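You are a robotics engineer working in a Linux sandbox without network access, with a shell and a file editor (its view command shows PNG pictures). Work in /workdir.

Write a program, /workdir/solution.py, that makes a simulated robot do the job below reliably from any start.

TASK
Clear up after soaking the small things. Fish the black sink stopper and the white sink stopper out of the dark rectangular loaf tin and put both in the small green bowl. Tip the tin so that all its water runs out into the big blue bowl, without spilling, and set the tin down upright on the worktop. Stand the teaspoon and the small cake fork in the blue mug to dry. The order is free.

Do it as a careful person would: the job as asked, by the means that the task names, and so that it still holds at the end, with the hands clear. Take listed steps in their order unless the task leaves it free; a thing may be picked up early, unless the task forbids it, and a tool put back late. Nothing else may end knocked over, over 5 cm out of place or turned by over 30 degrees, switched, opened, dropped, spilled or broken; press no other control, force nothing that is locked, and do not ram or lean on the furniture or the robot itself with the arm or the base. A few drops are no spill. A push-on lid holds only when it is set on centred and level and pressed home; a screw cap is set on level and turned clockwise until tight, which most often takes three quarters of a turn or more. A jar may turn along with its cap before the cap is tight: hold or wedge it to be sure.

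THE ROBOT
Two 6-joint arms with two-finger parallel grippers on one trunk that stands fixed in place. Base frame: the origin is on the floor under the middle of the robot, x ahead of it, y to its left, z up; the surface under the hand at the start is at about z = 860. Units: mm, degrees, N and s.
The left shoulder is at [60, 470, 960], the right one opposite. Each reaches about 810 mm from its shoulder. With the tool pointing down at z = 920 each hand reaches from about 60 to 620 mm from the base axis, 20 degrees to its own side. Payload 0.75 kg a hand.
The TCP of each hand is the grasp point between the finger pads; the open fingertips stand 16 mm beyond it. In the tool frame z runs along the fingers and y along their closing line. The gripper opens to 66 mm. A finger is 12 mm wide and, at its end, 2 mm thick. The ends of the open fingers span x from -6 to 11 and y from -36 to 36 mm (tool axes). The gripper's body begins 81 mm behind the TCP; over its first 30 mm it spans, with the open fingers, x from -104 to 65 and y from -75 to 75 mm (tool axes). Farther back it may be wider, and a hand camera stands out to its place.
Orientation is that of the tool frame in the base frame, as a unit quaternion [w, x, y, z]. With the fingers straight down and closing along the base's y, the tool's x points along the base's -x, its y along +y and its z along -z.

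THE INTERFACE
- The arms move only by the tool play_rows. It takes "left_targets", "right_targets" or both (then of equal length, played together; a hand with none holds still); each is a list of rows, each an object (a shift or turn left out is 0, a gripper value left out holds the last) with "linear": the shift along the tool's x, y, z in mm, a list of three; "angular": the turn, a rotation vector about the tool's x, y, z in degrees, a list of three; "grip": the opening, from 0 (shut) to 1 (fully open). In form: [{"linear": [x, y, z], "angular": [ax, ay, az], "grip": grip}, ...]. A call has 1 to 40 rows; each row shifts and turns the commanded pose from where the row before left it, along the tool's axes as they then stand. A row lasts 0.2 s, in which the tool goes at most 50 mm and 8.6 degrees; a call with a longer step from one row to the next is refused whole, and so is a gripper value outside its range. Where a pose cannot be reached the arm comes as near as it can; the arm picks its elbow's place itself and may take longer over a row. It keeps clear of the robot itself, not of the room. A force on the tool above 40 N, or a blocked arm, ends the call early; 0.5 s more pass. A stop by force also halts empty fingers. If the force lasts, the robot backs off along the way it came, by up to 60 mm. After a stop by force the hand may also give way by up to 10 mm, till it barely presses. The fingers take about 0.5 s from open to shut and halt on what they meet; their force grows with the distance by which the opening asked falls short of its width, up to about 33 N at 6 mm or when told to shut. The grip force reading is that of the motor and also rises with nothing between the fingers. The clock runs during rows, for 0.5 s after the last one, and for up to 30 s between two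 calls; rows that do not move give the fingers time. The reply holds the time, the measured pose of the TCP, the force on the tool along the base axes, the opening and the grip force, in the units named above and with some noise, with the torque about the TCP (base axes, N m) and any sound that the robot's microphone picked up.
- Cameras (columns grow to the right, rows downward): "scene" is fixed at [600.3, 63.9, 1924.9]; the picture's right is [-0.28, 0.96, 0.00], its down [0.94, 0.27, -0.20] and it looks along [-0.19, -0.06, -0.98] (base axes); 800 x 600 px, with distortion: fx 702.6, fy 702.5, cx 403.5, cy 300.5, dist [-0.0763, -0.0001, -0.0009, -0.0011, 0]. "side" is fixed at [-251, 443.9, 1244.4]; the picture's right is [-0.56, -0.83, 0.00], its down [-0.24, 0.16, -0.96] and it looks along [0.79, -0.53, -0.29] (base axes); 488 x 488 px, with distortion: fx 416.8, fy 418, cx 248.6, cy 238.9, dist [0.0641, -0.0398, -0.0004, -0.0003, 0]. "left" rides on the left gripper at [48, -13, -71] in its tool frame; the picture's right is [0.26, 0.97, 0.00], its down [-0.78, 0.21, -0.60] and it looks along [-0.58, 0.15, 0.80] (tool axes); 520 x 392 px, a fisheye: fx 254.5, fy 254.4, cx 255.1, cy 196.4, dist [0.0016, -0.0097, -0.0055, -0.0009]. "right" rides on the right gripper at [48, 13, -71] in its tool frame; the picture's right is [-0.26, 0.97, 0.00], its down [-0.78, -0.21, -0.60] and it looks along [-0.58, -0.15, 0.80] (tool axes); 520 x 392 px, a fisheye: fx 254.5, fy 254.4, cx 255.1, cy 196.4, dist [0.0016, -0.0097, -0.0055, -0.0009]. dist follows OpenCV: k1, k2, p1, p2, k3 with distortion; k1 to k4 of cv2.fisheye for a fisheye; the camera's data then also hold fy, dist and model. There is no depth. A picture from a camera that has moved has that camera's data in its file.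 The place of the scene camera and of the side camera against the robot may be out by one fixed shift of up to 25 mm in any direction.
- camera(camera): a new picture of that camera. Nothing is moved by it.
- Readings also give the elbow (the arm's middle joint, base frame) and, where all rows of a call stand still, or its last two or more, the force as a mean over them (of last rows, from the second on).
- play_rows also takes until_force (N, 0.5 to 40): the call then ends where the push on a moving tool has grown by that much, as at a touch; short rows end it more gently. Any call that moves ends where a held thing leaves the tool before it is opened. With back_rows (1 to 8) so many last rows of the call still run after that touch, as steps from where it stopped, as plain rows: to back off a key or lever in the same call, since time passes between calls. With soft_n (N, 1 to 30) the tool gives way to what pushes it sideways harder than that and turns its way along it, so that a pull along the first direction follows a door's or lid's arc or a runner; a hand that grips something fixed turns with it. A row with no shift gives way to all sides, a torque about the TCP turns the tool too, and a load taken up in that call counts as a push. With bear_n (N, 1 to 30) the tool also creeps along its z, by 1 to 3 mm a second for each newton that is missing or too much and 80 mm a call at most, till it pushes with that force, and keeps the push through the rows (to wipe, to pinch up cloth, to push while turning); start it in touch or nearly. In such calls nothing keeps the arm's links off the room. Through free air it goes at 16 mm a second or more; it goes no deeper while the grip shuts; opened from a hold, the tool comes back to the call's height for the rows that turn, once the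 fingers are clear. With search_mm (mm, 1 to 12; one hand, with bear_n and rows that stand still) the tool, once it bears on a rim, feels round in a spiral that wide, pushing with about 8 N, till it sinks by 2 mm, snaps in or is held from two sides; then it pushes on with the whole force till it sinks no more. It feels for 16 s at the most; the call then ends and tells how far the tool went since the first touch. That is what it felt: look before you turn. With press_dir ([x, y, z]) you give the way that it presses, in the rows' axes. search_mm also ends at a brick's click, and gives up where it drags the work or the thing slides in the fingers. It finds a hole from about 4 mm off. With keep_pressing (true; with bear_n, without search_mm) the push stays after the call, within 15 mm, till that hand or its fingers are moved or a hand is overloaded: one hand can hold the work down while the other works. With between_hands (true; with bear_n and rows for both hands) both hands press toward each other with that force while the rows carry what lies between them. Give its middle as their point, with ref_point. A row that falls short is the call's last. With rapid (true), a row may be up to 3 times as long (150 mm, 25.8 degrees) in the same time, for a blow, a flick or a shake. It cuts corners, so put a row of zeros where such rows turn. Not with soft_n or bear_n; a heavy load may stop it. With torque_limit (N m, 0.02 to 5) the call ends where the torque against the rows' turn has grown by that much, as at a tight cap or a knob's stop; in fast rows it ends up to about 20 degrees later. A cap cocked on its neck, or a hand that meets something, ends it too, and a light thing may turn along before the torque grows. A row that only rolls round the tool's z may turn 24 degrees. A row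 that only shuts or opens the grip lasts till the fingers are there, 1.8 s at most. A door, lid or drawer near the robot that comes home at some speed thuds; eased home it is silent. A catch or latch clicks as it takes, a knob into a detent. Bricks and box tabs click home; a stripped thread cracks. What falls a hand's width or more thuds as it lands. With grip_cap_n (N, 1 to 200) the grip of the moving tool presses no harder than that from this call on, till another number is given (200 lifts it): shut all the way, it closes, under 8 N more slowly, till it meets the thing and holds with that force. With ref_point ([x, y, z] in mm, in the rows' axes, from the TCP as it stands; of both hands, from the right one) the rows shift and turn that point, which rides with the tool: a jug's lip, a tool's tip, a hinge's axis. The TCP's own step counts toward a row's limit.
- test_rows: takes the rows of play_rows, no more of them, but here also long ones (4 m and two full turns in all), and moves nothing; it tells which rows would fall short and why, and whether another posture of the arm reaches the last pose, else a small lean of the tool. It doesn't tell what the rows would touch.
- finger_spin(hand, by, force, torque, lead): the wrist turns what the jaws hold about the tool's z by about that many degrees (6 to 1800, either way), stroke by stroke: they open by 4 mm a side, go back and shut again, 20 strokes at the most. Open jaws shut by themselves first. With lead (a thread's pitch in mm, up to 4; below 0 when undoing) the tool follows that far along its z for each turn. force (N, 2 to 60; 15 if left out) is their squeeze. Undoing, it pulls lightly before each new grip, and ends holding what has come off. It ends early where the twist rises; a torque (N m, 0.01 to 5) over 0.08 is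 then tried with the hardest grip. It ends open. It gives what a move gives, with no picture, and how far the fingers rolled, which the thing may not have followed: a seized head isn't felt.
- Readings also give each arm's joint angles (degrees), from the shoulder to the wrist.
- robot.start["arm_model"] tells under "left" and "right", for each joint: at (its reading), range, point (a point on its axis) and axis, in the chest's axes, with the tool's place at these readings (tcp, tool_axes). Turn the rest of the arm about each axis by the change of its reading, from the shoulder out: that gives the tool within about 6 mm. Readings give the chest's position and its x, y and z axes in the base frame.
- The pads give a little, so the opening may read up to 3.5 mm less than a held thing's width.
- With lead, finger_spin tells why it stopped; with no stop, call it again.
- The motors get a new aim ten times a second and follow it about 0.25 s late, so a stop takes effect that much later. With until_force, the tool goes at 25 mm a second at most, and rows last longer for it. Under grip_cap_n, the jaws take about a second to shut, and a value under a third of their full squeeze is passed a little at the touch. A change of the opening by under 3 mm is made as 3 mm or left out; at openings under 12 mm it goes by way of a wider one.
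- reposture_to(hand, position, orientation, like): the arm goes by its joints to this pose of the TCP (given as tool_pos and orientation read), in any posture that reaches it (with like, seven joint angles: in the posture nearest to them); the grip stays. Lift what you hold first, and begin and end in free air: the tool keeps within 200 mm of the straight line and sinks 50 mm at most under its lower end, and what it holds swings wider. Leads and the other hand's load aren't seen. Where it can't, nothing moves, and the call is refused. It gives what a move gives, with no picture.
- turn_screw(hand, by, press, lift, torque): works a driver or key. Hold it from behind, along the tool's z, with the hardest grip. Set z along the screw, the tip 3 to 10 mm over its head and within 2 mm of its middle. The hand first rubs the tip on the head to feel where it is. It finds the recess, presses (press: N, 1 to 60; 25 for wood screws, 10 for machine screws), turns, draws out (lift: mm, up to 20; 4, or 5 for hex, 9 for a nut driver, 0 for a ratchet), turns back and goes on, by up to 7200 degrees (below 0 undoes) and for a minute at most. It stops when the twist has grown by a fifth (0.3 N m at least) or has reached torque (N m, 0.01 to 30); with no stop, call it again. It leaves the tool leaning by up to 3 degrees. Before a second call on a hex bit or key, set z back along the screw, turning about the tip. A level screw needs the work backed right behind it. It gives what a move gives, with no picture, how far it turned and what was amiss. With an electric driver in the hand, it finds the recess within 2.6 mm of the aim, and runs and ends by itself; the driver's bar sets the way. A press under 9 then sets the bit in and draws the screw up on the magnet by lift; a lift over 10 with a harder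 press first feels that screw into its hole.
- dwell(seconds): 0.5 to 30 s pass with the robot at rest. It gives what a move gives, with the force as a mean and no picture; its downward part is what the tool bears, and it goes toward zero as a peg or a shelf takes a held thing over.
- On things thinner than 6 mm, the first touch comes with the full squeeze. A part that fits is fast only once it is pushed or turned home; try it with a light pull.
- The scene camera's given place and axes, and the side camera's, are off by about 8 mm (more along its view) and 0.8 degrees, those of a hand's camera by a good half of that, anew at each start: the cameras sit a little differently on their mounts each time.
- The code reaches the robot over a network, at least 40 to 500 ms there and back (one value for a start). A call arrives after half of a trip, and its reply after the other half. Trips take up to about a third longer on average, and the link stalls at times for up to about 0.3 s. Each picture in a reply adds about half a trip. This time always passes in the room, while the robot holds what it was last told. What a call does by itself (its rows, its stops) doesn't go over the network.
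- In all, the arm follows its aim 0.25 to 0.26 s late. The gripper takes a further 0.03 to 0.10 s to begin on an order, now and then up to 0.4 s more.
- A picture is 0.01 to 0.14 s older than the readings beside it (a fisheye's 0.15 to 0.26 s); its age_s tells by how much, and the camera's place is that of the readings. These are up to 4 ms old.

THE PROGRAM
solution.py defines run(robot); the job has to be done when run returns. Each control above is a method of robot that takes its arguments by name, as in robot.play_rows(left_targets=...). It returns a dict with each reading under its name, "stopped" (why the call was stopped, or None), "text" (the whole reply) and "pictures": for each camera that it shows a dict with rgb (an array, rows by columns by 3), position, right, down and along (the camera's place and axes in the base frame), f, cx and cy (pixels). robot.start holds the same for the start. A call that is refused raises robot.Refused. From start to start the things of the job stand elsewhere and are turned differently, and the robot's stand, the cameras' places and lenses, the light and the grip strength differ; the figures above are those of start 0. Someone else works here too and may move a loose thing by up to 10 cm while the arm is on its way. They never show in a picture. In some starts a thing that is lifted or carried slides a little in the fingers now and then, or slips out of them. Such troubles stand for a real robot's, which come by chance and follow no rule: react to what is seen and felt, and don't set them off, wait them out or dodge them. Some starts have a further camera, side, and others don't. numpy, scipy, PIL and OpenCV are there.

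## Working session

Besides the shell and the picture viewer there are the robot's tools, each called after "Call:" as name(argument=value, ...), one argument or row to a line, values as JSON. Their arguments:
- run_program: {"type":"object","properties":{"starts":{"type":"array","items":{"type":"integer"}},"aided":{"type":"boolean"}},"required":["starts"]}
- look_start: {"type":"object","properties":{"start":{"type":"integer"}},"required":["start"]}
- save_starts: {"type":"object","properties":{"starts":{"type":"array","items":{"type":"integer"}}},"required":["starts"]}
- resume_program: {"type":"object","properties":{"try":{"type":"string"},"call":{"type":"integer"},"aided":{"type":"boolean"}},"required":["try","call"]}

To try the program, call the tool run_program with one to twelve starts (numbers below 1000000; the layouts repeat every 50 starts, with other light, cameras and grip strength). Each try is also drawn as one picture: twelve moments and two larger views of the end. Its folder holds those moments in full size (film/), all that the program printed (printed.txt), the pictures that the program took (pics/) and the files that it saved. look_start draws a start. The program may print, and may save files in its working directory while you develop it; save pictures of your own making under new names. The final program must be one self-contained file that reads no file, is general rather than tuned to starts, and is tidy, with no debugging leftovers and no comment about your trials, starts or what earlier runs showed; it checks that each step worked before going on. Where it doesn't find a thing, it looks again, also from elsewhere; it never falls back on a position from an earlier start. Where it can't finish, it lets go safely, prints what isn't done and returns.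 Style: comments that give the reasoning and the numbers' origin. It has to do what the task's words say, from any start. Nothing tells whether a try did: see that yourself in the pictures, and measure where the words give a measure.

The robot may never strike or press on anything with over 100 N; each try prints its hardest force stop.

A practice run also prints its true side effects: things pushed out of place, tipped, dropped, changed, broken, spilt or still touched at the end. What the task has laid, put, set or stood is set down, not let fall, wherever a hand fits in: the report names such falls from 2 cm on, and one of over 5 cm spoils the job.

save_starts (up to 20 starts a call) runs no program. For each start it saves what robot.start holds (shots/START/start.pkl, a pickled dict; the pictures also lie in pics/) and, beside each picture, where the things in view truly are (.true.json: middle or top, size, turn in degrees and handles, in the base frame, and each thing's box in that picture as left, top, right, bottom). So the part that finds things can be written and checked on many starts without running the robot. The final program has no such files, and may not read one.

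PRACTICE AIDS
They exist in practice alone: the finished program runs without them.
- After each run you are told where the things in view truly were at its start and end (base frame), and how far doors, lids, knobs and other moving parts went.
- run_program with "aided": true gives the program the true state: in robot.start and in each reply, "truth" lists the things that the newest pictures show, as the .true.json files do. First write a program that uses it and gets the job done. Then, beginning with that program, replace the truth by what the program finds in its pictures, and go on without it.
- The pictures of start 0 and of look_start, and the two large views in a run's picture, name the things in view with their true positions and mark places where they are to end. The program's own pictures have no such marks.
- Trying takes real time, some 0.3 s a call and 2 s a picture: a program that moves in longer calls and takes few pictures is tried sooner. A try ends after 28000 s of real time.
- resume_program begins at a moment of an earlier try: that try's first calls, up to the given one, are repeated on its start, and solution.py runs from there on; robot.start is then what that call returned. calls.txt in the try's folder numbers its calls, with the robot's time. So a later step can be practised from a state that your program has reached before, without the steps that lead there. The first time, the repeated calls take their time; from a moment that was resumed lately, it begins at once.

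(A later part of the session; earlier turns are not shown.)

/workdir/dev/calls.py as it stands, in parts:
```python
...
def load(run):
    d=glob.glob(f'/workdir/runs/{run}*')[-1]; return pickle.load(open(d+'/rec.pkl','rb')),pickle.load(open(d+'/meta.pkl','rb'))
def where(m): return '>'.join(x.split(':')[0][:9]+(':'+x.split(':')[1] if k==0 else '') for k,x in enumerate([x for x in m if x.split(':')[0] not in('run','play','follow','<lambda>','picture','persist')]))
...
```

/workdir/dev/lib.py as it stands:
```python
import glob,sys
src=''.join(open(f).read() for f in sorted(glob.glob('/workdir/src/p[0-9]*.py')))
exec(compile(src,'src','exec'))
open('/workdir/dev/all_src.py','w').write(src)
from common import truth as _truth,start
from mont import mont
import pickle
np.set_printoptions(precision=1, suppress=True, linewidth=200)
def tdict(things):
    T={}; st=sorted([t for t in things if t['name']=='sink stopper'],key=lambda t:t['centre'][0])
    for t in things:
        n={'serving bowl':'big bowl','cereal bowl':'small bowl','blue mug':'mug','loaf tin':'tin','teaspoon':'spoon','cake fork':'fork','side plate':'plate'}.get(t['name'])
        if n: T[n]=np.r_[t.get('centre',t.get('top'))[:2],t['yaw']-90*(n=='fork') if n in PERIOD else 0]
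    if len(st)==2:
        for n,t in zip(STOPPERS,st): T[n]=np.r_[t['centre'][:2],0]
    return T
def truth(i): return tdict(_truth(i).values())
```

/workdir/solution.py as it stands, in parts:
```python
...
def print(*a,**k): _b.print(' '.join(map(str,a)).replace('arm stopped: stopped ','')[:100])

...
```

Call:
run_program(
  starts=[5,7,9,10,12,20,22,29,31,33,39,11],
  aided=true,
)

```text
start 5: the program ran to its end; ended at 478 s after 224 calls; force stops 0; side effects: none; picture: runs/019_start5/film.png
truly, at the start (base frame, mm): sink stopper middle [530.0, 280.0, 877.0], turned -90.0 degrees; cereal bowl middle [450.0, 70.0, 894.0], turned -90.0 degrees; sink stopper middle [630.0, 280.0, 877.0], turned -90.0 degrees; loaf tin middle [580.0, 280.0, 895.0], turned 0.0 degrees; serving bowl middle [645.0, 70.0, 910.0], turned -90.0 degrees; dark worktop top [710.0, 50.0, 860.0], turned -90.0 degrees; teaspoon middle [445.0, -141.0, 867.0], turned -82.0 degrees; blue mug top [553.0, -124.0, 867.0], turned -107.0 degrees; cake fork middle [540.0, -339.0, 863.0], turned 0.0 degrees; tumbler middle [480.0, -700.0, 906.0], turned -90.0 degrees
truly, at the end (base frame, mm): sink stopper middle [468.0, 86.0, 887.0], turned -68.0 degrees; cereal bowl middle [450.0, 70.0, 894.0], turned -90.0 degrees; sink stopper middle [435.0, 58.0, 885.0], turned -166.0 degrees; loaf tin middle [581.0, 290.0, 895.0], turned 1.0 degrees; serving bowl middle [645.0, 70.0, 910.0], turned -90.0 degrees; dark worktop top [710.0, 50.0, 860.0], turned -90.0 degrees; teaspoon middle [617.0, -98.0, 867.0], turned 153.0 degrees; blue mug top [553.0, -124.0, 867.0], turned -107.0 degrees; cake fork middle [577.0, -116.0, 936.0], turned -76.0 degrees; tumbler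 middle [480.0, -700.0, 906.0], turned -90.0 degrees
truly, parts that move: toaster browning dial turns from 0 (shut) to 250 (open) degrees: 100 at the start, 100 to 100 on the way, 100 at the end; right base cupboard door turns from 0 (shut) to 108 (open) degrees: 0 at the start, 0 to 0 on the way, 0 at the end; toaster cancel button slides from 0 (shut) to 2 (open) mm: -0 at the start, -0 to -0 on the way, -0 at the end; toaster lever slides from 0 (shut) to 76 (open) mm: -0 at the start, -0 to -0 on the way, -0 at the end; kettle lid turns from 0 (shut) to 82 (open) degrees: -0 at the start, -0 to -0 on the way, -0 at the end; kettle switch turns from 0 (shut) to 14 (open) degrees: 0 at the start, 0 to 0 on the way, 0 at the end; top drawer slides from 0 (shut) to 595 (open) mm: 0 at the start, 0 to 0 on the way, 0 at the end
black stopper: there is no way to reach into the small bowl
spoon: it has slipped out of the right hand
spoon: the spoon isn't where it was
spoon: there is no way to take the spoon
spoon: the spoon isn't where it was
spoon: the spoon isn't where it was
spoon: there is no way to take the spoon
Not done: ['spoon']

start 7: the program ran to its end; ended at 338 s after 165 calls; force stops 0; side effects: loaf tin was dropped, not set down; something was spilt; picture: runs/019_start7/film.png
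truly, at the start (base frame, mm): sink stopper middle [480.0, 380.0, 877.0], turned -90.0 degrees; cereal bowl middle [379.0, 118.0, 894.0], turned -180.0 degrees; sink stopper middle [580.0, 380.0, 877.0], turned -90.0 degrees; loaf tin middle [530.0, 380.0, 895.0], turned 0.0 degrees; serving bowl middle [595.0, 170.0, 910.0], turned -90.0 degrees; dark worktop top [660.0, 150.0, 860.0], turned -90.0 degrees; teaspoon middle [402.0, -164.0, 867.0], turned 43.0 degrees; blue mug top [494.0, -30.0, 867.0], turned 171.0 degrees; cake fork middle [490.0, -239.0, 863.0], turned 0.0 degrees; tumbler middle [430.0, -600.0, 906.0], turned -90.0 degrees; kitchen scale middle [610.0, -580.0, 869.0], turned -90.0 degrees; mug middle [476.0, -27.0, 907.0], turned 171.0 degrees
truly, at the end (base frame, mm): sink stopper middle [391.0, 133.0, 884.0], turned -49.0 degrees; cereal bowl middle [379.0, 118.0, 894.0], turned -180.0 degrees; sink stopper middle [363.0, 102.0, 889.0], turned -154.0 degrees; loaf tin middle [512.0, 422.0, 895.0], turned -1.0 degrees; serving bowl middle [595.0, 170.0, 910.0], turned -90.0 degrees; dark worktop top [660.0, 150.0, 860.0], turned -90.0 degrees; teaspoon middle [520.0, -20.0, 935.0], turned -160.0 degrees; blue mug top [494.0, -30.0, 867.0], turned 171.0 degrees; cake fork middle [490.0, -239.0, 863.0], turned 0.0 degrees; tumbler middle [430.0, -600.0, 906.0], turned -90.0 degrees
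truly, parts that move: kitchen scale tare button slides from 0 (shut) to 2 (open) mm: -0 at the start, -0 to -0 on the way, -0 at the end; toaster browning dial turns from 0 (shut) to 250 (open) degrees: 100 at the start, 100 to 100 on the way, 100 at the end; right base cupboard door turns from 0 (shut) to 108 (open) degrees: 0 at the start, 0 to 0 on the way, 0 at the end; toaster lever slides from 0 (shut) to 76 (open) mm: -0 at the start, -0 to -0 on the way, -0 at the end; toaster cancel button slides from 0 (shut) to 2 (open) mm: -0 at the start, -0 to -0 on the way, -0 at the end; kettle lid turns from 0 (shut) to 82 (open) degrees: -0 at the start, -0 to -0 on the way, -0 at the end; kettle switch turns from 0 (shut) to 14 (open) degrees: 0 at the start, 0 to 0 on the way, 0 at the end
tin: it has slipped out of the left hand
fork: there is no way to take the fork
fork: there is no way to take the fork
fork: there is no way to take the fork
fork: there is no way to take the fork
fork: there is no way to take the fork
fork: there is no way to take the fork
Not done: ['fork']

start 9: the program ran to its end; ended at 312 s after 166 calls; force stops 0; side effects: none; picture: runs/019_start9/film.png
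truly, at the start (base frame, mm): sink stopper middle [430.0, 380.0, 877.0], turned -90.0 degrees; cereal bowl middle [317.0, 198.0, 894.0], turned -93.0 degrees; sink stopper middle [530.0, 380.0, 877.0], turned -90.0 degrees; loaf tin middle [480.0, 380.0, 895.0], turned 0.0 degrees; serving bowl middle [545.0, 170.0, 910.0], turned -90.0 degrees; dark worktop top [610.0, 150.0, 860.0], turned -90.0 degrees; teaspoon middle [378.0, 36.0, 867.0], turned 98.0 degrees; blue mug top [500.0, -10.0, 867.0], turned 0.0 degrees; cake fork middle [440.0, -239.0, 863.0], turned 0.0 degrees; tumbler middle [380.0, -600.0, 906.0], turned -90.0 degrees; kitchen scale tare button middle [474.0, -635.0, 879.0], slid to -0.0 (shut 0.0, open 2.0); kitchen scale middle [560.0, -580.0, 869.0], turned -90.0 degrees
truly, at the end (base frame, mm): sink stopper middle [329.0, 210.0, 884.0], turned -78.0 degrees; cereal bowl middle [317.0, 198.0, 894.0], turned -93.0 degrees; sink stopper middle [301.0, 182.0, 890.0], turned -152.0 degrees; loaf tin middle [482.0, 397.0, 895.0], turned 0.0 degrees; serving bowl middle [545.0, 170.0, 910.0], turned -90.0 degrees; dark worktop top [610.0, 150.0, 860.0], turned -90.0 degrees; teaspoon middle [528.0, 1.0, 936.0], turned -166.0 degrees; blue mug top [500.0, -10.0, 867.0], turned 0.0 degrees; cake fork middle [519.0, -4.0, 933.0], turned -73.0 degrees; tumbler middle [380.0, -600.0, 906.0], turned -90.0 degrees; kitchen scale middle [560.0, -580.0, 869.0], turned -90.0 degrees
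truly, parts that move: kitchen scale tare button slides from 0 (shut) to 2 (open) mm: -0 at the start, -0 to -0 on the way, -0 at the end; toaster browning dial turns from 0 (shut) to 250 (open) degrees: 100 at the start, 100 to 100 on the way, 100 at the end; toaster lever slides from 0 (shut) to 76 (open) mm: -0 at the start, -0 to -0 on the way, -0 at the end; toaster cancel button slides from 0 (shut) to 2 (open) mm: -0 at the start, -0 to -0 on the way, -0 at the end; kettle lid turns from 0 (shut) to 82 (open) degrees: -0 at the start, -0 to -0 on the way, -0 at the end; kettle switch turns from 0 (shut) to 14 (open) degrees: 0 at the start, 0 to 0 on the way, 0 at the end
Not done: []

start 10: the program ran to its end; ended at 306 s after 167 calls; force stops 0; side effects: none; picture: runs/019_start10/film.png
truly, at the start (base frame, mm): sink stopper middle [480.0, 330.0, 877.0], turned -90.0 degrees; cereal bowl middle [370.0, 65.0, 894.0], turned -9.0 degrees; sink stopper middle [580.0, 330.0, 877.0], turned -90.0 degrees; loaf tin middle [530.0, 330.0, 895.0], turned 0.0 degrees; serving bowl middle [595.0, 120.0, 910.0], turned -90.0 degrees; dark worktop top [660.0, 100.0, 860.0], turned -90.0 degrees; teaspoon middle [425.0, -101.0, 867.0], turned 123.0 degrees; blue mug top [550.0, -60.0, 867.0], turned 0.0 degrees; cake fork middle [490.0, -289.0, 863.0], turned 0.0 degrees; tumbler middle [430.0, -650.0, 906.0], turned -90.0 degrees; kitchen scale tare button middle [524.0, -685.0, 879.0], slid to -0.0 (shut 0.0, open 2.0)
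truly, at the end (base frame, mm): sink stopper middle [386.0, 74.0, 885.0], turned -82.0 degrees; cereal bowl middle [370.0, 65.0, 894.0], turned -9.0 degrees; sink stopper middle [351.0, 53.0, 889.0], turned -158.0 degrees; loaf tin middle [531.0, 347.0, 895.0], turned 0.0 degrees; serving bowl middle [595.0, 120.0, 910.0], turned -90.0 degrees; dark worktop top [660.0, 100.0, 860.0], turned -90.0 degrees; teaspoon middle [571.0, -56.0, 931.0], turned -169.0 degrees; blue mug top [550.0, -60.0, 867.0], turned 0.0 degrees; cake fork middle [562.0, -58.0, 928.0], turned -82.0 degrees; tumbler middle [430.0, -650.0, 906.0], turned -90.0 degrees; kitchen scale tare button middle [524.0, -685.0, 879.0], slid to -0.0 (shut 0.0, open 2.0)
truly, parts that move: kitchen scale tare button slides from 0 (shut) to 2 (open) mm: -0 at the start, -0 to -0 on the way, -0 at the end; toaster browning dial turns from 0 (shut) to 250 (open) degrees: 100 at the start, 100 to 100 on the way, 100 at the end; right base cupboard door turns from 0 (shut) to 108 (open) degrees: 0 at the start, 0 to 0 on the way, 0 at the end; toaster cancel button slides from 0 (shut) to 2 (open) mm: -0 at the start, -0 to -0 on the way, -0 at the end; toaster lever slides from 0 (shut) to 76 (open) mm: -0 at the start, -0 to -0 on the way, -0 at the end; kettle lid turns from 0 (shut) to 82 (open) degrees: -0 at the start, -0 to -0 on the way, -0 at the end; kettle switch turns from 0 (shut) to 14 (open) degrees: 0 at the start, 0 to 0 on the way, 0 at the end
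Not done: []

start 12: the program ran to its end; ended at 400 s after 183 calls; force stops 0; side effects: none; picture: runs/019_start12/film.png
truly, at the start (base frame, mm): sink stopper middle [480.0, 330.0, 877.0], turned -90.0 degrees; cereal bowl middle [364.0, 107.0, 894.0], turned -84.0 degrees; sink stopper middle [580.0, 330.0, 877.0], turned -90.0 degrees; loaf tin middle [530.0, 330.0, 895.0], turned 0.0 degrees; serving bowl middle [595.0, 120.0, 910.0], turned -90.0 degrees; dark worktop top [660.0, 100.0, 860.0], turned -90.0 degrees; teaspoon middle [465.0, -91.0, 867.0], turned -77.0 degrees; blue mug top [550.0, -60.0, 867.0], turned 0.0 degrees; cake fork middle [490.0, -289.0, 863.0], turned 0.0 degrees; tumbler middle [430.0, -650.0, 906.0], turned -90.0 degrees; kitchen scale tare button middle [524.0, -685.0, 879.0], slid to -0.0 (shut 0.0, open 2.0); kitchen scale middle [610.0, -630.0, 869.0], turned -90.0 degrees
truly, at the end (base frame, mm): sink stopper middle [378.0, 118.0, 884.0], turned -141.0 degrees; cereal bowl middle [364.0, 107.0, 894.0], turned -84.0 degrees; sink stopper middle [347.0, 92.0, 890.0], turned -172.0 degrees; loaf tin middle [531.0, 346.0, 895.0], turned 0.0 degrees; serving bowl middle [595.0, 120.0, 910.0], turned -90.0 degrees; dark worktop top [660.0, 100.0, 860.0], turned -90.0 degrees; teaspoon middle [555.0, -42.0, 930.0], turned -105.0 degrees; blue mug top [550.0, -60.0, 867.0], turned 0.0 degrees; cake fork middle [551.0, -50.0, 929.0], turned -55.0 degrees; tumbler middle [430.0, -650.0, 906.0], turned -90.0 degrees; kitchen scale tare button middle [524.0, -685.0, 879.0], slid to -0.0 (shut 0.0, open 2.0)
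truly, parts that move: kitchen scale tare button slides from 0 (shut) to 2 (open) mm: -0 at the start, -0 to -0 on the way, -0 at the end; toaster browning dial turns from 0 (shut) to 250 (open) degrees: 100 at the start, 100 to 100 on the way, 100 at the end; right base cupboard door turns from 0 (shut) to 108 (open) degrees: 0 at the start, 0 to 0 on the way, 0 at the end; toaster cancel button slides from 0 (shut) to 2 (open) mm: -0 at the start, -0 to -0 on the way, -0 at the end; toaster lever slides from 0 (shut) to 76 (open) mm: -0 at the start, -0 to -0 on the way, -0 at the end; kettle lid turns from 0 (shut) to 82 (open) degrees: -0 at the start, -0 to -0 on the way, -0 at the end; kettle switch turns from 0 (shut) to 14 (open) degrees: 0 at the start, 0 to 0 on the way, 0 at the end; top drawer slides from 0 (shut) to 595 (open) mm: 0 at the start, 0 to 0 on the way, 0 at the end
fork: the fork isn't where it was
Not done: []

start 20: the program ran to its end; ended at 306 s after 166 calls; force stops 0; side effects: none; picture: runs/019_start20/film.png
truly, at the start (base frame, mm): sink stopper middle [480.0, 330.0, 877.0], turned -90.0 degrees; cereal bowl middle [360.0, 134.0, 894.0], turned 69.0 degrees; sink stopper middle [580.0, 330.0, 877.0], turned -90.0 degrees; loaf tin middle [530.0, 330.0, 895.0], turned 0.0 degrees; serving bowl middle [595.0, 120.0, 910.0], turned -90.0 degrees; dark worktop top [660.0, 100.0, 860.0], turned -90.0 degrees; teaspoon middle [417.0, -246.0, 867.0], turned -76.0 degrees; blue mug top [452.0, -108.0, 867.0], turned 163.0 degrees; cake fork middle [490.0, -289.0, 863.0], turned 0.0 degrees; tumbler middle [430.0, -650.0, 906.0], turned -90.0 degrees; kitchen scale tare button middle [524.0, -685.0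, 879.0], slid to -0.0 (shut 0.0, open 2.0)
truly, at the end (base frame, mm): sink stopper middle [375.0, 146.0, 885.0], turned -138.0 degrees; cereal bowl middle [360.0, 134.0, 894.0], turned 68.0 degrees; sink stopper middle [344.0, 119.0, 888.0], turned -169.0 degrees; loaf tin middle [530.0, 346.0, 895.0], turned 0.0 degrees; serving bowl middle [595.0, 120.0, 910.0], turned -90.0 degrees; dark worktop top [660.0, 100.0, 860.0], turned -90.0 degrees; teaspoon middle [475.0, -101.0, 932.0], turned -167.0 degrees; blue mug top [452.0, -108.0, 867.0], turned 163.0 degrees; cake fork middle [467.0, -104.0, 930.0], turned -72.0 degrees; tumbler middle [430.0, -650.0, 906.0], turned -90.0 degrees; kitchen scale tare button middle [524.0, -685.0, 879.0], slid to -0.0 (shut 0.0, open 2.0)
truly, parts that move: kitchen scale tare button slides from 0 (shut) to 2 (open) mm: -0 at the start, -0 to -0 on the way, -0 at the end; toaster browning dial turns from 0 (shut) to 250 (open) degrees: 100 at the start, 100 to 100 on the way, 100 at the end; right base cupboard door turns from 0 (shut) to 108 (open) degrees: 0 at the start, 0 to 0 on the way, 0 at the end; toaster cancel button slides from 0 (shut) to 2 (open) mm: -0 at the start, -0 to -0 on the way, -0 at the end; toaster lever slides from 0 (shut) to 76 (open) mm: -0 at the start, -0 to -0 on the way, -0 at the end; kettle lid turns from 0 (shut) to 82 (open) degrees: -0 at the start, -0 to -0 on the way, -0 at the end; kettle switch turns from 0 (shut) to 14 (open) degrees: 0 at the start, 0 to 0 on the way, 0 at the end; top drawer slides from 0 (shut) to 595 (open) mm: 0 at the start, 0 to 0 on the way, 0 at the end
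Not done: []

start 22: the program ran to its end; ended at 387 s after 212 calls; force stops 0; side effects: none; picture: runs/019_start22/film.png
truly, at the start (base frame, mm): sink stopper middle [530.0, 380.0, 877.0], turned -90.0 degrees; cereal bowl middle [450.0, 170.0, 894.0], turned -90.0 degrees; sink stopper middle [630.0, 380.0, 877.0], turned -90.0 degrees; loaf tin middle [580.0, 380.0, 895.0], turned 0.0 degrees; serving bowl middle [645.0, 170.0, 910.0], turned -90.0 degrees; dark worktop top [710.0, 150.0, 860.0], turned -90.0 degrees; teaspoon middle [458.0, -52.0, 867.0], turned 174.0 degrees; blue mug top [600.0, -10.0, 867.0], turned 0.0 degrees; cake fork middle [540.0, -239.0, 863.0], turned 0.0 degrees; tumbler middle [480.0, -600.0, 906.0], turned -90.0 degrees; kitchen scale tare button middle [574.0, -635.0, 879.0], slid to -0.0 (shut 0.0, open 2.0)
truly, at the end (base frame, mm): sink stopper middle [463.0, 182.0, 884.0], turned -128.0 degrees; cereal bowl middle [450.0, 170.0, 894.0], turned -90.0 degrees; sink stopper middle [436.0, 152.0, 889.0], turned 174.0 degrees; loaf tin middle [582.0, 396.0, 895.0], turned 1.0 degrees; serving bowl middle [645.0, 170.0, 910.0], turned -90.0 degrees; dark worktop top [710.0, 150.0, 860.0], turned -90.0 degrees; teaspoon middle [620.0, -3.0, 931.0], turned -174.0 degrees; blue mug top [600.0, -10.0, 867.0], turned 0.0 degrees; cake fork middle [614.0, -11.0, 928.0], turned -55.0 degrees; tumbler middle [480.0, -600.0, 906.0], turned -90.0 degrees; kitchen scale tare button middle [574.0, -635.0, 879.0], slid to -0.0 (shut 0.0, open 2.0)
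truly, parts that move: kitchen scale tare button slides from 0 (shut) to 2 (open) mm: -0 at the start, -0 to -0 on the way, -0 at the end; toaster browning dial turns from 0 (shut) to 250 (open) degrees: 100 at the start, 100 to 100 on the way, 100 at the end; right base cupboard door turns from 0 (shut) to 108 (open) degrees: 0 at the start, 0 to 0 on the way, 0 at the end; toaster cancel button slides from 0 (shut) to 2 (open) mm: -0 at the start, -0 to -0 on the way, -0 at the end; toaster lever slides from 0 (shut) to 76 (open) mm: -0 at the start, -0 to -0 on the way, -0 at the end; kettle lid turns from 0 (shut) to 82 (open) degrees: -0 at the start, -0 to -0 on the way, -0 at the end; kettle switch turns from 0 (shut) to 14 (open) degrees: 0 at the start, 0 to 0 on the way, 0 at the end; top drawer slides from 0 (shut) to 595 (open) mm: 0 at the start, 0 to 0 on the way, 0 at the end
spoon: the spoon has moved
spoon: the spoon has moved
spoon: the spoon has moved
spoon: it has slipped out of the right hand
Not done: []

start 29: the program ran to its end; ended at 381 s after 166 calls; force stops 0; side effects: none; picture: runs/019_start29/film.png
truly, at the start (base frame, mm): sink stopper middle [430.0, 380.0, 877.0], turned -90.0 degrees; cereal bowl middle [314.0, 199.0, 894.0], turned -15.0 degrees; sink stopper middle [530.0, 380.0, 877.0], turned -90.0 degrees; loaf tin middle [480.0, 380.0, 895.0], turned 0.0 degrees; serving bowl middle [545.0, 170.0, 910.0], turned -90.0 degrees; dark worktop top [610.0, 150.0, 860.0], turned -90.0 degrees; teaspoon middle [440.0, -100.0, 867.0], turned 0.0 degrees; blue mug top [417.0, -22.0, 867.0], turned 1.0 degrees; cake fork middle [440.0, -239.0, 863.0], turned 0.0 degrees; tumbler middle [380.0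, -600.0, 906.0], turned -90.0 degrees; kitchen scale tare button middle [474.0, -635.0, 879.0], slid to -0.0 (shut 0.0, open 2.0); kitchen scale middle [560.0, -580.0, 869.0], turned -90.0 degrees; mug middle [435.0, -22.0, 907.0], turned 1.0 degrees
truly, at the end (base frame, mm): sink stopper middle [328.0, 211.0, 884.0], turned -139.0 degrees; cereal bowl middle [314.0, 199.0, 894.0], turned -15.0 degrees; sink stopper middle [297.0, 183.0, 889.0], turned -63.0 degrees; loaf tin middle [480.0, 395.0, 895.0], turned 0.0 degrees; serving bowl middle [545.0, 170.0, 910.0], turned -90.0 degrees; dark worktop top [610.0, 150.0, 860.0], turned -90.0 degrees; teaspoon middle [437.0, -10.0, 931.0], turned -152.0 degrees; blue mug top [417.0, -22.0, 867.0], turned 1.0 degrees; cake fork middle [428.0, -14.0, 929.0], turned -59.0 degrees; tumbler middle [380.0, -600.0, 906.0], turned -90.0 degrees; kitchen scale tare button middle [474.0, -635.0, 879.0], slid to -0.0 (shut 0.0, open 2.0); kitchen scale middle [560.0, -580.0, 869.0], turned -90.0 degrees
truly, parts that move: kitchen scale tare button slides from 0 (shut) to 2 (open) mm: -0 at the start, -0 to -0 on the way, -0 at the end; toaster browning dial turns from 0 (shut) to 250 (open) degrees: 100 at the start, 100 to 100 on the way, 100 at the end; right base cupboard door turns from 0 (shut) to 108 (open) degrees: 0 at the start, 0 to 0 on the way, 0 at the end; toaster lever slides from 0 (shut) to 76 (open) mm: -0 at the start, -0 to -0 on the way, -0 at the end; toaster cancel button slides from 0 (shut) to 2 (open) mm: -0 at the start, -0 to -0 on the way, -0 at the end; kettle lid turns from 0 (shut) to 82 (open) degrees: -0 at the start, -0 to -0 on the way, -0 at the end; kettle switch turns from 0 (shut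) to 14 (open) degrees: 0 at the start, 0 to 0 on the way, 0 at the end; top drawer slides from 0 (shut) to 595 (open) mm: 0 at the start, 0 to 0 on the way, 0 at the end
Not done: []

start 31: the program ran to its end; ended at 350 s after 168 calls; force stops 0; side effects: none; picture: runs/019_start31/film.png
truly, at the start (base frame, mm): sink stopper middle [480.0, 330.0, 877.0], turned -90.0 degrees; cereal bowl middle [366.0, 129.0, 894.0], turned 6.0 degrees; sink stopper middle [580.0, 330.0, 877.0], turned -90.0 degrees; loaf tin middle [530.0, 330.0, 895.0], turned 0.0 degrees; serving bowl middle [595.0, 120.0, 910.0], turned -90.0 degrees; dark worktop top [660.0, 100.0, 860.0], turned -90.0 degrees; teaspoon middle [411.0, -82.0, 867.0], turned -105.0 degrees; blue mug top [550.0, -60.0, 867.0], turned 0.0 degrees; cake fork middle [490.0, -289.0, 863.0], turned 0.0 degrees; tumbler middle [430.0, -650.0, 906.0], turned -90.0 degrees; kitchen scale tare button middle [524.0, -685.0, 879.0], slid to -0.0 (shut 0.0, open 2.0)
truly, at the end (base frame, mm): sink stopper middle [379.0, 141.0, 884.0], turned -154.0 degrees; cereal bowl middle [366.0, 129.0, 894.0], turned 6.0 degrees; sink stopper middle [350.0, 113.0, 889.0], turned -169.0 degrees; loaf tin middle [530.0, 345.0, 895.0], turned 0.0 degrees; serving bowl middle [595.0, 120.0, 910.0], turned -90.0 degrees; dark worktop top [660.0, 100.0, 860.0], turned -90.0 degrees; teaspoon middle [570.0, -56.0, 930.0], turned -165.0 degrees; blue mug top [550.0, -60.0, 867.0], turned 0.0 degrees; cake fork middle [560.0, -60.0, 927.0], turned -79.0 degrees; tumbler middle [430.0, -650.0, 906.0], turned -90.0 degrees; kitchen scale tare button middle [524.0, -685.0, 879.0], slid to -0.0 (shut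 0.0, open 2.0)
truly, parts that move: kitchen scale tare button slides from 0 (shut) to 2 (open) mm: -0 at the start, -0 to -0 on the way, -0 at the end; toaster browning dial turns from 0 (shut) to 250 (open) degrees: 100 at the start, 100 to 100 on the way, 100 at the end; right base cupboard door turns from 0 (shut) to 108 (open) degrees: 0 at the start, 0 to 0 on the way, 0 at the end; toaster cancel button slides from 0 (shut) to 2 (open) mm: -0 at the start, -0 to -0 on the way, -0 at the end; toaster lever slides from 0 (shut) to 76 (open) mm: -0 at the start, -0 to -0 on the way, -0 at the end; kettle lid turns from 0 (shut) to 82 (open) degrees: -0 at the start, -0 to -0 on the way, -0 at the end; kettle switch turns from 0 (shut) to 14 (open) degrees: 0 at the start, 0 to 0 on the way, 0 at the end
Not done: []

start 33: the program ran to its end; ended at 313 s after 171 calls; force stops 0; side effects: none; picture: runs/019_start33/film.png
truly, at the start (base frame, mm): sink stopper middle [480.0, 280.0, 877.0], turned -90.0 degrees; cereal bowl middle [384.0, 120.0, 894.0], turned -180.0 degrees; sink stopper middle [580.0, 280.0, 877.0], turned -90.0 degrees; loaf tin middle [530.0, 280.0, 895.0], turned 0.0 degrees; serving bowl middle [595.0, 70.0, 910.0], turned -90.0 degrees; dark worktop top [660.0, 50.0, 860.0], turned -90.0 degrees; teaspoon middle [419.0, -317.0, 867.0], turned -108.0 degrees; blue mug top [448.0, -169.0, 867.0], turned -175.0 degrees; cake fork middle [490.0, -339.0, 863.0], turned 0.0 degrees; tumbler middle [430.0, -700.0, 906.0], turned -90.0 degrees; mug middle [430.0, -171.0, 907.0], turned -175.0 degrees; kitchen scale tare button middle [524.0, -735.0, 879.0], slid to -0.0 (shut 0.0, open 2.0)
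truly, at the end (base frame, mm): sink stopper middle [398.0, 132.0, 884.0], turned -63.0 degrees; cereal bowl middle [384.0, 120.0, 894.0], turned 180.0 degrees; sink stopper middle [368.0, 102.0, 888.0], turned 160.0 degrees; loaf tin middle [535.0, 292.0, 895.0], turned 1.0 degrees; serving bowl middle [595.0, 70.0, 910.0], turned -90.0 degrees; dark worktop top [660.0, 50.0, 860.0], turned -90.0 degrees; teaspoon middle [469.0, -173.0, 931.0], turned 170.0 degrees; blue mug top [448.0, -169.0, 867.0], turned -175.0 degrees; cake fork middle [460.0, -171.0, 928.0], turned -99.0 degrees; tumbler middle [430.0, -700.0, 906.0], turned -90.0 degrees; kitchen scale tare button middle [524.0, -735.0, 879.0], slid to -0.0 (shut 0.0, open 2.0)
truly, parts that move: kitchen scale tare button slides from 0 (shut) to 2 (open) mm: -0 at the start, -0 to -0 on the way, -0 at the end; toaster browning dial turns from 0 (shut) to 250 (open) degrees: 100 at the start, 100 to 100 on the way, 100 at the end; toaster lever slides from 0 (shut) to 76 (open) mm: -0 at the start, -0 to -0 on the way, -0 at the end; toaster cancel button slides from 0 (shut) to 2 (open) mm: -0 at the start, -0 to -0 on the way, -0 at the end; kettle lid turns from 0 (shut) to 82 (open) degrees: -0 at the start, -0 to -0 on the way, -0 at the end; kettle switch turns from 0 (shut) to 14 (open) degrees: 0 at the start, 0 to 0 on the way, 0 at the end
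Not done: []

start 39: the program ran to its end; ended at 354 s after 184 calls; force stops 0; side effects: none; picture: runs/019_start39/film.png
truly, at the start (base frame, mm): sink stopper middle [480.0, 330.0, 877.0], turned -90.0 degrees; cereal bowl middle [366.0, 97.0, 894.0], turned 100.0 degrees; sink stopper middle [580.0, 330.0, 877.0], turned -90.0 degrees; loaf tin middle [530.0, 330.0, 895.0], turned 0.0 degrees; serving bowl middle [595.0, 120.0, 910.0], turned -90.0 degrees; dark worktop top [660.0, 100.0, 860.0], turned -90.0 degrees; teaspoon middle [458.0, -124.0, 867.0], turned -97.0 degrees; blue mug top [550.0, -60.0, 867.0], turned 0.0 degrees; cake fork middle [490.0, -289.0, 863.0], turned 0.0 degrees; tumbler middle [430.0, -650.0, 906.0], turned -90.0 degrees; kitchen scale tare button middle [524.0, -685.0, 879.0], slid to -0.0 (shut 0.0, open 2.0)
truly, at the end (base frame, mm): sink stopper middle [381.0, 109.0, 885.0], turned -141.0 degrees; cereal bowl middle [366.0, 97.0, 894.0], turned 100.0 degrees; sink stopper middle [348.0, 85.0, 889.0], turned -172.0 degrees; loaf tin middle [534.0, 346.0, 895.0], turned 0.0 degrees; serving bowl middle [595.0, 120.0, 910.0], turned -90.0 degrees; dark worktop top [660.0, 100.0, 860.0], turned -90.0 degrees; teaspoon middle [572.0, -57.0, 931.0], turned -171.0 degrees; blue mug top [550.0, -60.0, 867.0], turned 0.0 degrees; cake fork middle [563.0, -56.0, 928.0], turned -80.0 degrees; tumbler middle [430.0, -650.0, 906.0], turned -90.0 degrees; kitchen scale tare button middle [524.0, -685.0, 879.0], slid to -0.0 (shut 0.0, open 2.0)
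truly, parts that move: kitchen scale tare button slides from 0 (shut) to 2 (open) mm: -0 at the start, -0 to -0 on the way, -0 at the end; toaster browning dial turns from 0 (shut) to 250 (open) degrees: 100 at the start, 100 to 100 on the way, 100 at the end; toaster lever slides from 0 (shut) to 76 (open) mm: -0 at the start, -0 to -0 on the way, -0 at the end; toaster cancel button slides from 0 (shut) to 2 (open) mm: -0 at the start, -0 to -0 on the way, -0 at the end; kettle lid turns from 0 (shut) to 82 (open) degrees: -0 at the start, -0 to -0 on the way, -0 at the end; kettle switch turns from 0 (shut) to 14 (open) degrees: 0 at the start, 0 to 0 on the way, 0 at the end
spoon: the fingers didn't get hold of the spoon
Not done: []

start 11: the program ran to its end; ended at 292 s after 150 calls; force stops 0; side effects: none; picture: runs/019_start11/film.png
truly, at the start (base frame, mm): sink stopper middle [480.0, 280.0, 877.0], turned -90.0 degrees; cereal bowl middle [367.0, -17.0, 894.0], turned -11.0 degrees; sink stopper middle [580.0, 280.0, 877.0], turned -90.0 degrees; loaf tin middle [530.0, 280.0, 895.0], turned 0.0 degrees; serving bowl middle [595.0, 70.0, 910.0], turned -90.0 degrees; dark worktop top [660.0, 50.0, 860.0], turned -90.0 degrees; teaspoon middle [385.0, -184.0, 867.0], turned 46.0 degrees; blue mug top [550.0, -110.0, 867.0], turned 0.0 degrees; cake fork middle [490.0, -339.0, 863.0], turned 0.0 degrees; tumbler middle [430.0, -700.0, 906.0], turned -90.0 degrees; kitchen scale tare button middle [524.0, -735.0, 879.0], slid to -0.0 (shut 0.0, open 2.0)
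truly, at the end (base frame, mm): sink stopper middle [605.0, 104.0, 881.0], turned 161.0 degrees; cereal bowl middle [367.0, -17.0, 894.0], turned -11.0 degrees; sink stopper middle [351.0, -28.0, 885.0], turned -163.0 degrees; loaf tin middle [532.0, 295.0, 895.0], turned 1.0 degrees; serving bowl middle [595.0, 70.0, 910.0], turned -90.0 degrees; dark worktop top [660.0, 50.0, 860.0], turned -90.0 degrees; teaspoon middle [572.0, -106.0, 931.0], turned -172.0 degrees; blue mug top [550.0, -110.0, 867.0], turned 0.0 degrees; cake fork middle [563.0, -97.0, 932.0], turned -86.0 degrees; tumbler middle [430.0, -700.0, 906.0], turned -90.0 degrees; kitchen scale tare button middle [524.0, -735.0, 879.0], slid to -0.0 (shut 0.0, open 2.0)
truly, parts that move: kitchen scale tare button slides from 0 (shut) to 2 (open) mm: -0 at the start, -0 to -0 on the way, -0 at the end; toaster browning dial turns from 0 (shut) to 250 (open) degrees: 100 at the start, 100 to 100 on the way, 100 at the end; toaster lever slides from 0 (shut) to 76 (open) mm: -0 at the start, -0 to -0 on the way, -0 at the end; right base cupboard door turns from 0 (shut) to 108 (open) degrees: 0 at the start, 0 to 0 on the way, 0 at the end; toaster cancel button slides from 0 (shut) to 2 (open) mm: -0 at the start, -0 to -0 on the way, -0 at the end; kettle lid turns from 0 (shut) to 82 (open) degrees: -0 at the start, -0 to -0 on the way, -0 at the end; kettle switch turns from 0 (shut) to 14 (open) degrees: 0 at the start, 0 to 0 on the way, 0 at the end
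black stopper: there is no way to take the black stopper
black stopper: there is no way to take the black stopper
black stopper: there is no way to take the black stopper
black stopper: there is no way to take the black stopper
black stopper: there is no way to take the black stopper
black stopper: there is no way to take the black stopper
Not done: ['black stopper']
```

```bash
cd /workdir/dev; cp ../solution.py s019.py; python - <<'E'
from calls import *
for run in sorted(glob.glob('/workdir/runs/01[6-9]*')):
    run=run.split('/')[-1]
    try: L,M=load(run+'/../'+run) if 0 else (pickle.load(open(f'/workdir/runs/{run}/rec.pkl','rb')),pickle.load(open(f'/workdir/runs/{run}/meta.pkl','rb')))
    except Exception as e: continue
    for i,(n,k,r) in enumerate(L):
        if r.get('stopped'):
            s='left' if 'left_targets' in k else 'right'
            j=max(j for j in range(i) if M[j] and any('take_hold' in x for x in M[j]))
            print(run,i,where(M[i]),'dt %.1f'%(r['t']-L[j][2]['t']),'moved',(np.array(r[s+'_tool_pos'])-L[j][2][s+'_tool_pos']).round(),'w',L[j][2][s+'_grip_width'],r[s+'_grip_width'],'gf',L[j][2][s+'_grasp_force'],r['stopped'][:130])
E
python calls.py 019_start7 62 80 tin x | cut -c1-260; grep -n "" ../runs/019_start7/calls.txt | sed -n 72,80p | cut -c1-250
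```

```text
016_start1 88 empty_tin:1029>glide dt 25.2 moved [ -55. -330.  158.] w 3.3 3.1 gf 30.3 stopped in row 5 (left hand): the force on the tool passed its limit at 40 N (the readings are from after the stop); the commanded
017_start3 119 stand_cut:1100>rise>glide dt 3.2 moved [  2.  -0. 104.] w 8.9 0.0 gf 26.1 stopped in row 9 (right hand): the held thing left the tool; the commanded pose is now the measured one
017_start3 161 stand_cut:1099>take_hold>grip dt 55.9 moved [-171.  133.    2.] w 8.9 18.9 gf 25.9 stopped in row 1 (right hand): the force on the tool passed its limit at 40 N (the readings are from after the stop); the commande
017_start3 175 stand_cut:1099>take_hold>grip dt 36.8 moved [-0. -1. -0.] w 18.9 21.1 gf 0.1 stopped in row 1 (right hand): the force on the tool passed its limit at 40 N (the readings are from after the stop); the commande
017_start3 191 stand_cut:1100>rise>glide dt 3.0 moved [-1. -2. 85.] w 7.3 0.0 gf 26.1 stopped in row 8 (right hand): the held thing left the tool; the commanded pose is now the measured one
017_start4 118 stand_cut:1099>take_hold>grip dt 87.2 moved [ 188.  159. -273.] w 65.9 18.2 gf 0.0 stopped in row 1 (right hand): the force on the tool passed its limit at 40 N (the readings are from after the stop); the commande
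017_start4 132 stand_cut:1099>take_hold>grip dt 23.1 moved [-3.  1. -0.] w 18.2 8.8 gf 0.1 stopped in row 1 (right hand): the force on the tool passed its limit at 40 N (the readings are from after the stop); the commande
017_start4 146 stand_cut:1099>take_hold>grip dt 25.2 moved [-3.  1.  0.] w 8.8 21.8 gf 32.5 stopped in row 1 (right hand): the force on the tool passed its limit at 40 N (the readings are from after the stop); the commande
017_start4 173 stand_cut:1099>take_hold>grip dt 55.7 moved [-84.  92.  -1.] w 21.8 24.8 gf 0.1 stopped in row 1 (right hand): the force on the tool passed its limit at 42 N (the readings are from after the stop); the commande
017_start4 187 stand_cut:1099>take_hold>grip dt 29.3 moved [-2.  1. -0.] w 24.8 7.3 gf 0.1 stopped in row 1 (right hand): the force on the tool passed its limit at 48 N (the readings are from after the stop); the commande
017_start5 163 stand_cut:1103>swing dt 6.2 moved [ 64. -22. 147.] w 7.6 7.6 gf 33.0 stopped in row 12 (right hand): the force on the tool passed its limit at 40 N (the readings are from after the stop); the command
019_start22 152 attempt:1255>stand_cut>bring>rise>glide dt 2.5 moved [-0. -0. 72.] w 7.0 0.0 gf 33.0 stopped in row 7 (right hand): the held thing left the tool; the commanded pose is now the measured one
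019_start5 155 attempt:1255>stand_cut>bring>close_in>glide dt 18.3 moved [127.   8. 152.] w 6.9 0.0 gf 33.7 stopped in row 8 (right hand): the held thing left the tool; the commanded pose is now the measured one
019_start7 78 attempt:1255>empty_tin>glide dt 6.6 moved [  1.  20. 135.] w 3.4 0.0 gf 27.7 stopped in row 11 (left hand): the held thing left the tool; the commanded pose is now the measured one
62 attempt:1255>empty_tin>size_up>swing t119 n11 [433,396,1139] lag [-3,4,-1,0,1,0] q [6,-2,78,10,93,6] w 65.7 F [-12,2,-9] [530 380 895] y0 t0 
63 left [530 380 895] y0 t0
64 attempt:1255>empty_tin>close_in>glide t123 n17 [509,457,1002] lag [-3,-1,0,0,0,0] q [-3,12,86,12,74,-9] w 43.7 F [-8,-2,0] [530 380 895] y0 t0 [845 460 916] y-82 t0 
65 left [530 380 895] y0 t0 [845 460 916] y-82 t0
66 attempt:1255>empty_tin>close_in>glide t126 n7 [520,452,967] lag [-1,1,2,0,0,0] q [-3,15,89,12,67,-9] w 43.7 F [2,0,7] [530 380 895] y0 t0 [845 460 916] y-82 t0 
67 left [530 380 895] y0 t0 [845 460 916] y-82 t0
68 attempt:1255>empty_tin>close_in>glide t129 n7 [522,442,935] lag [0,1,2,-1,0,0] q [-1,18,92,13,62,-9] w 43.7 F [2,1,7] [530 380 895] y0 t0 [845 460 916] y-82 t0 
69 left [530 380 895] y0 t0 [845 460 916] y-82 t0
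70 attempt:1255>empty_tin>close_in>glide t132 n6 [526,435,911] lag [0,1,3,-1,0,0] q [0,20,93,13,58,-9] w 43.7 F [3,0,6] [530 380 895] y0 t0 [845 460 916] y-82 t0 
71 left [530 380 895] y0 t0 [845 460 916] y-82 t0
72 scene [530 380 895] y0 t0 [845 460 916] y-82 t0
73 attempt:1255>empty_tin>close_in>glide t135 n6 [529,428,896] lag [0,0,2,-1,0,0] q [0,21,94,13,56,-10] w 43.7 F [3,1,5] [530 380 895] y0 t0 [845 460 916] y-82 t0 
74 left [530 380 895] y0 t0 [845 460 916] y-82 t0
75 scene [530 380 895] y0 t0 [845 460 916] y-82 t0
76 attempt:1255>empty_tin>take_hold>grip t137 n2 [528,429,895] lag [0,1,1,-1,0,0] q [0,22,94,13,56,-10] w 3.4 F [2,2,6] [530 377 896] y0 t1 [845 460 916] y-82 t0 
77 attempt:1255>empty_tin>glide t140 n12 [525,444,950] lag [-3,-2,-26,-1,3,-1] q [-2,19,86,12,70,-9] w 3.0 F [1,-1,-14] [526 392 952] y0 t3 [845 460 916] y-82 t0 
78 attempt:1255>empty_tin>glide t144 n12 [530,449,1031] lag [1,1,-18,-1,2,0] q [-2,15,77,11,78,-5] w 0.0 F [10,1,7] [511 426 895] y-1 t0 [845 460 916] y-82 t0 stopped in row 11 (left hand): the held thing left the tool; the comma
79 withdraw:1004>park>swing t147 n12 [253,570,1152] lag [2,1,-1,-1,-1,0] q [-25,-25,96,-2,107,-3] w 65.7 F [9,2,7] [511 426 895] y-1 t0 
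80 scene [511 426 895] y-1 t0
72:72 132.3 s camera
73:73 134.7 s play_rows
74:74 134.9 s camera
75:75 135.4 s camera
76:76 137.2 s play_rows
77:77 140.4 s play_rows
78:78 143.8 s play_rows
79:79 146.9 s play_rows
80:80 147.3 s camera
```

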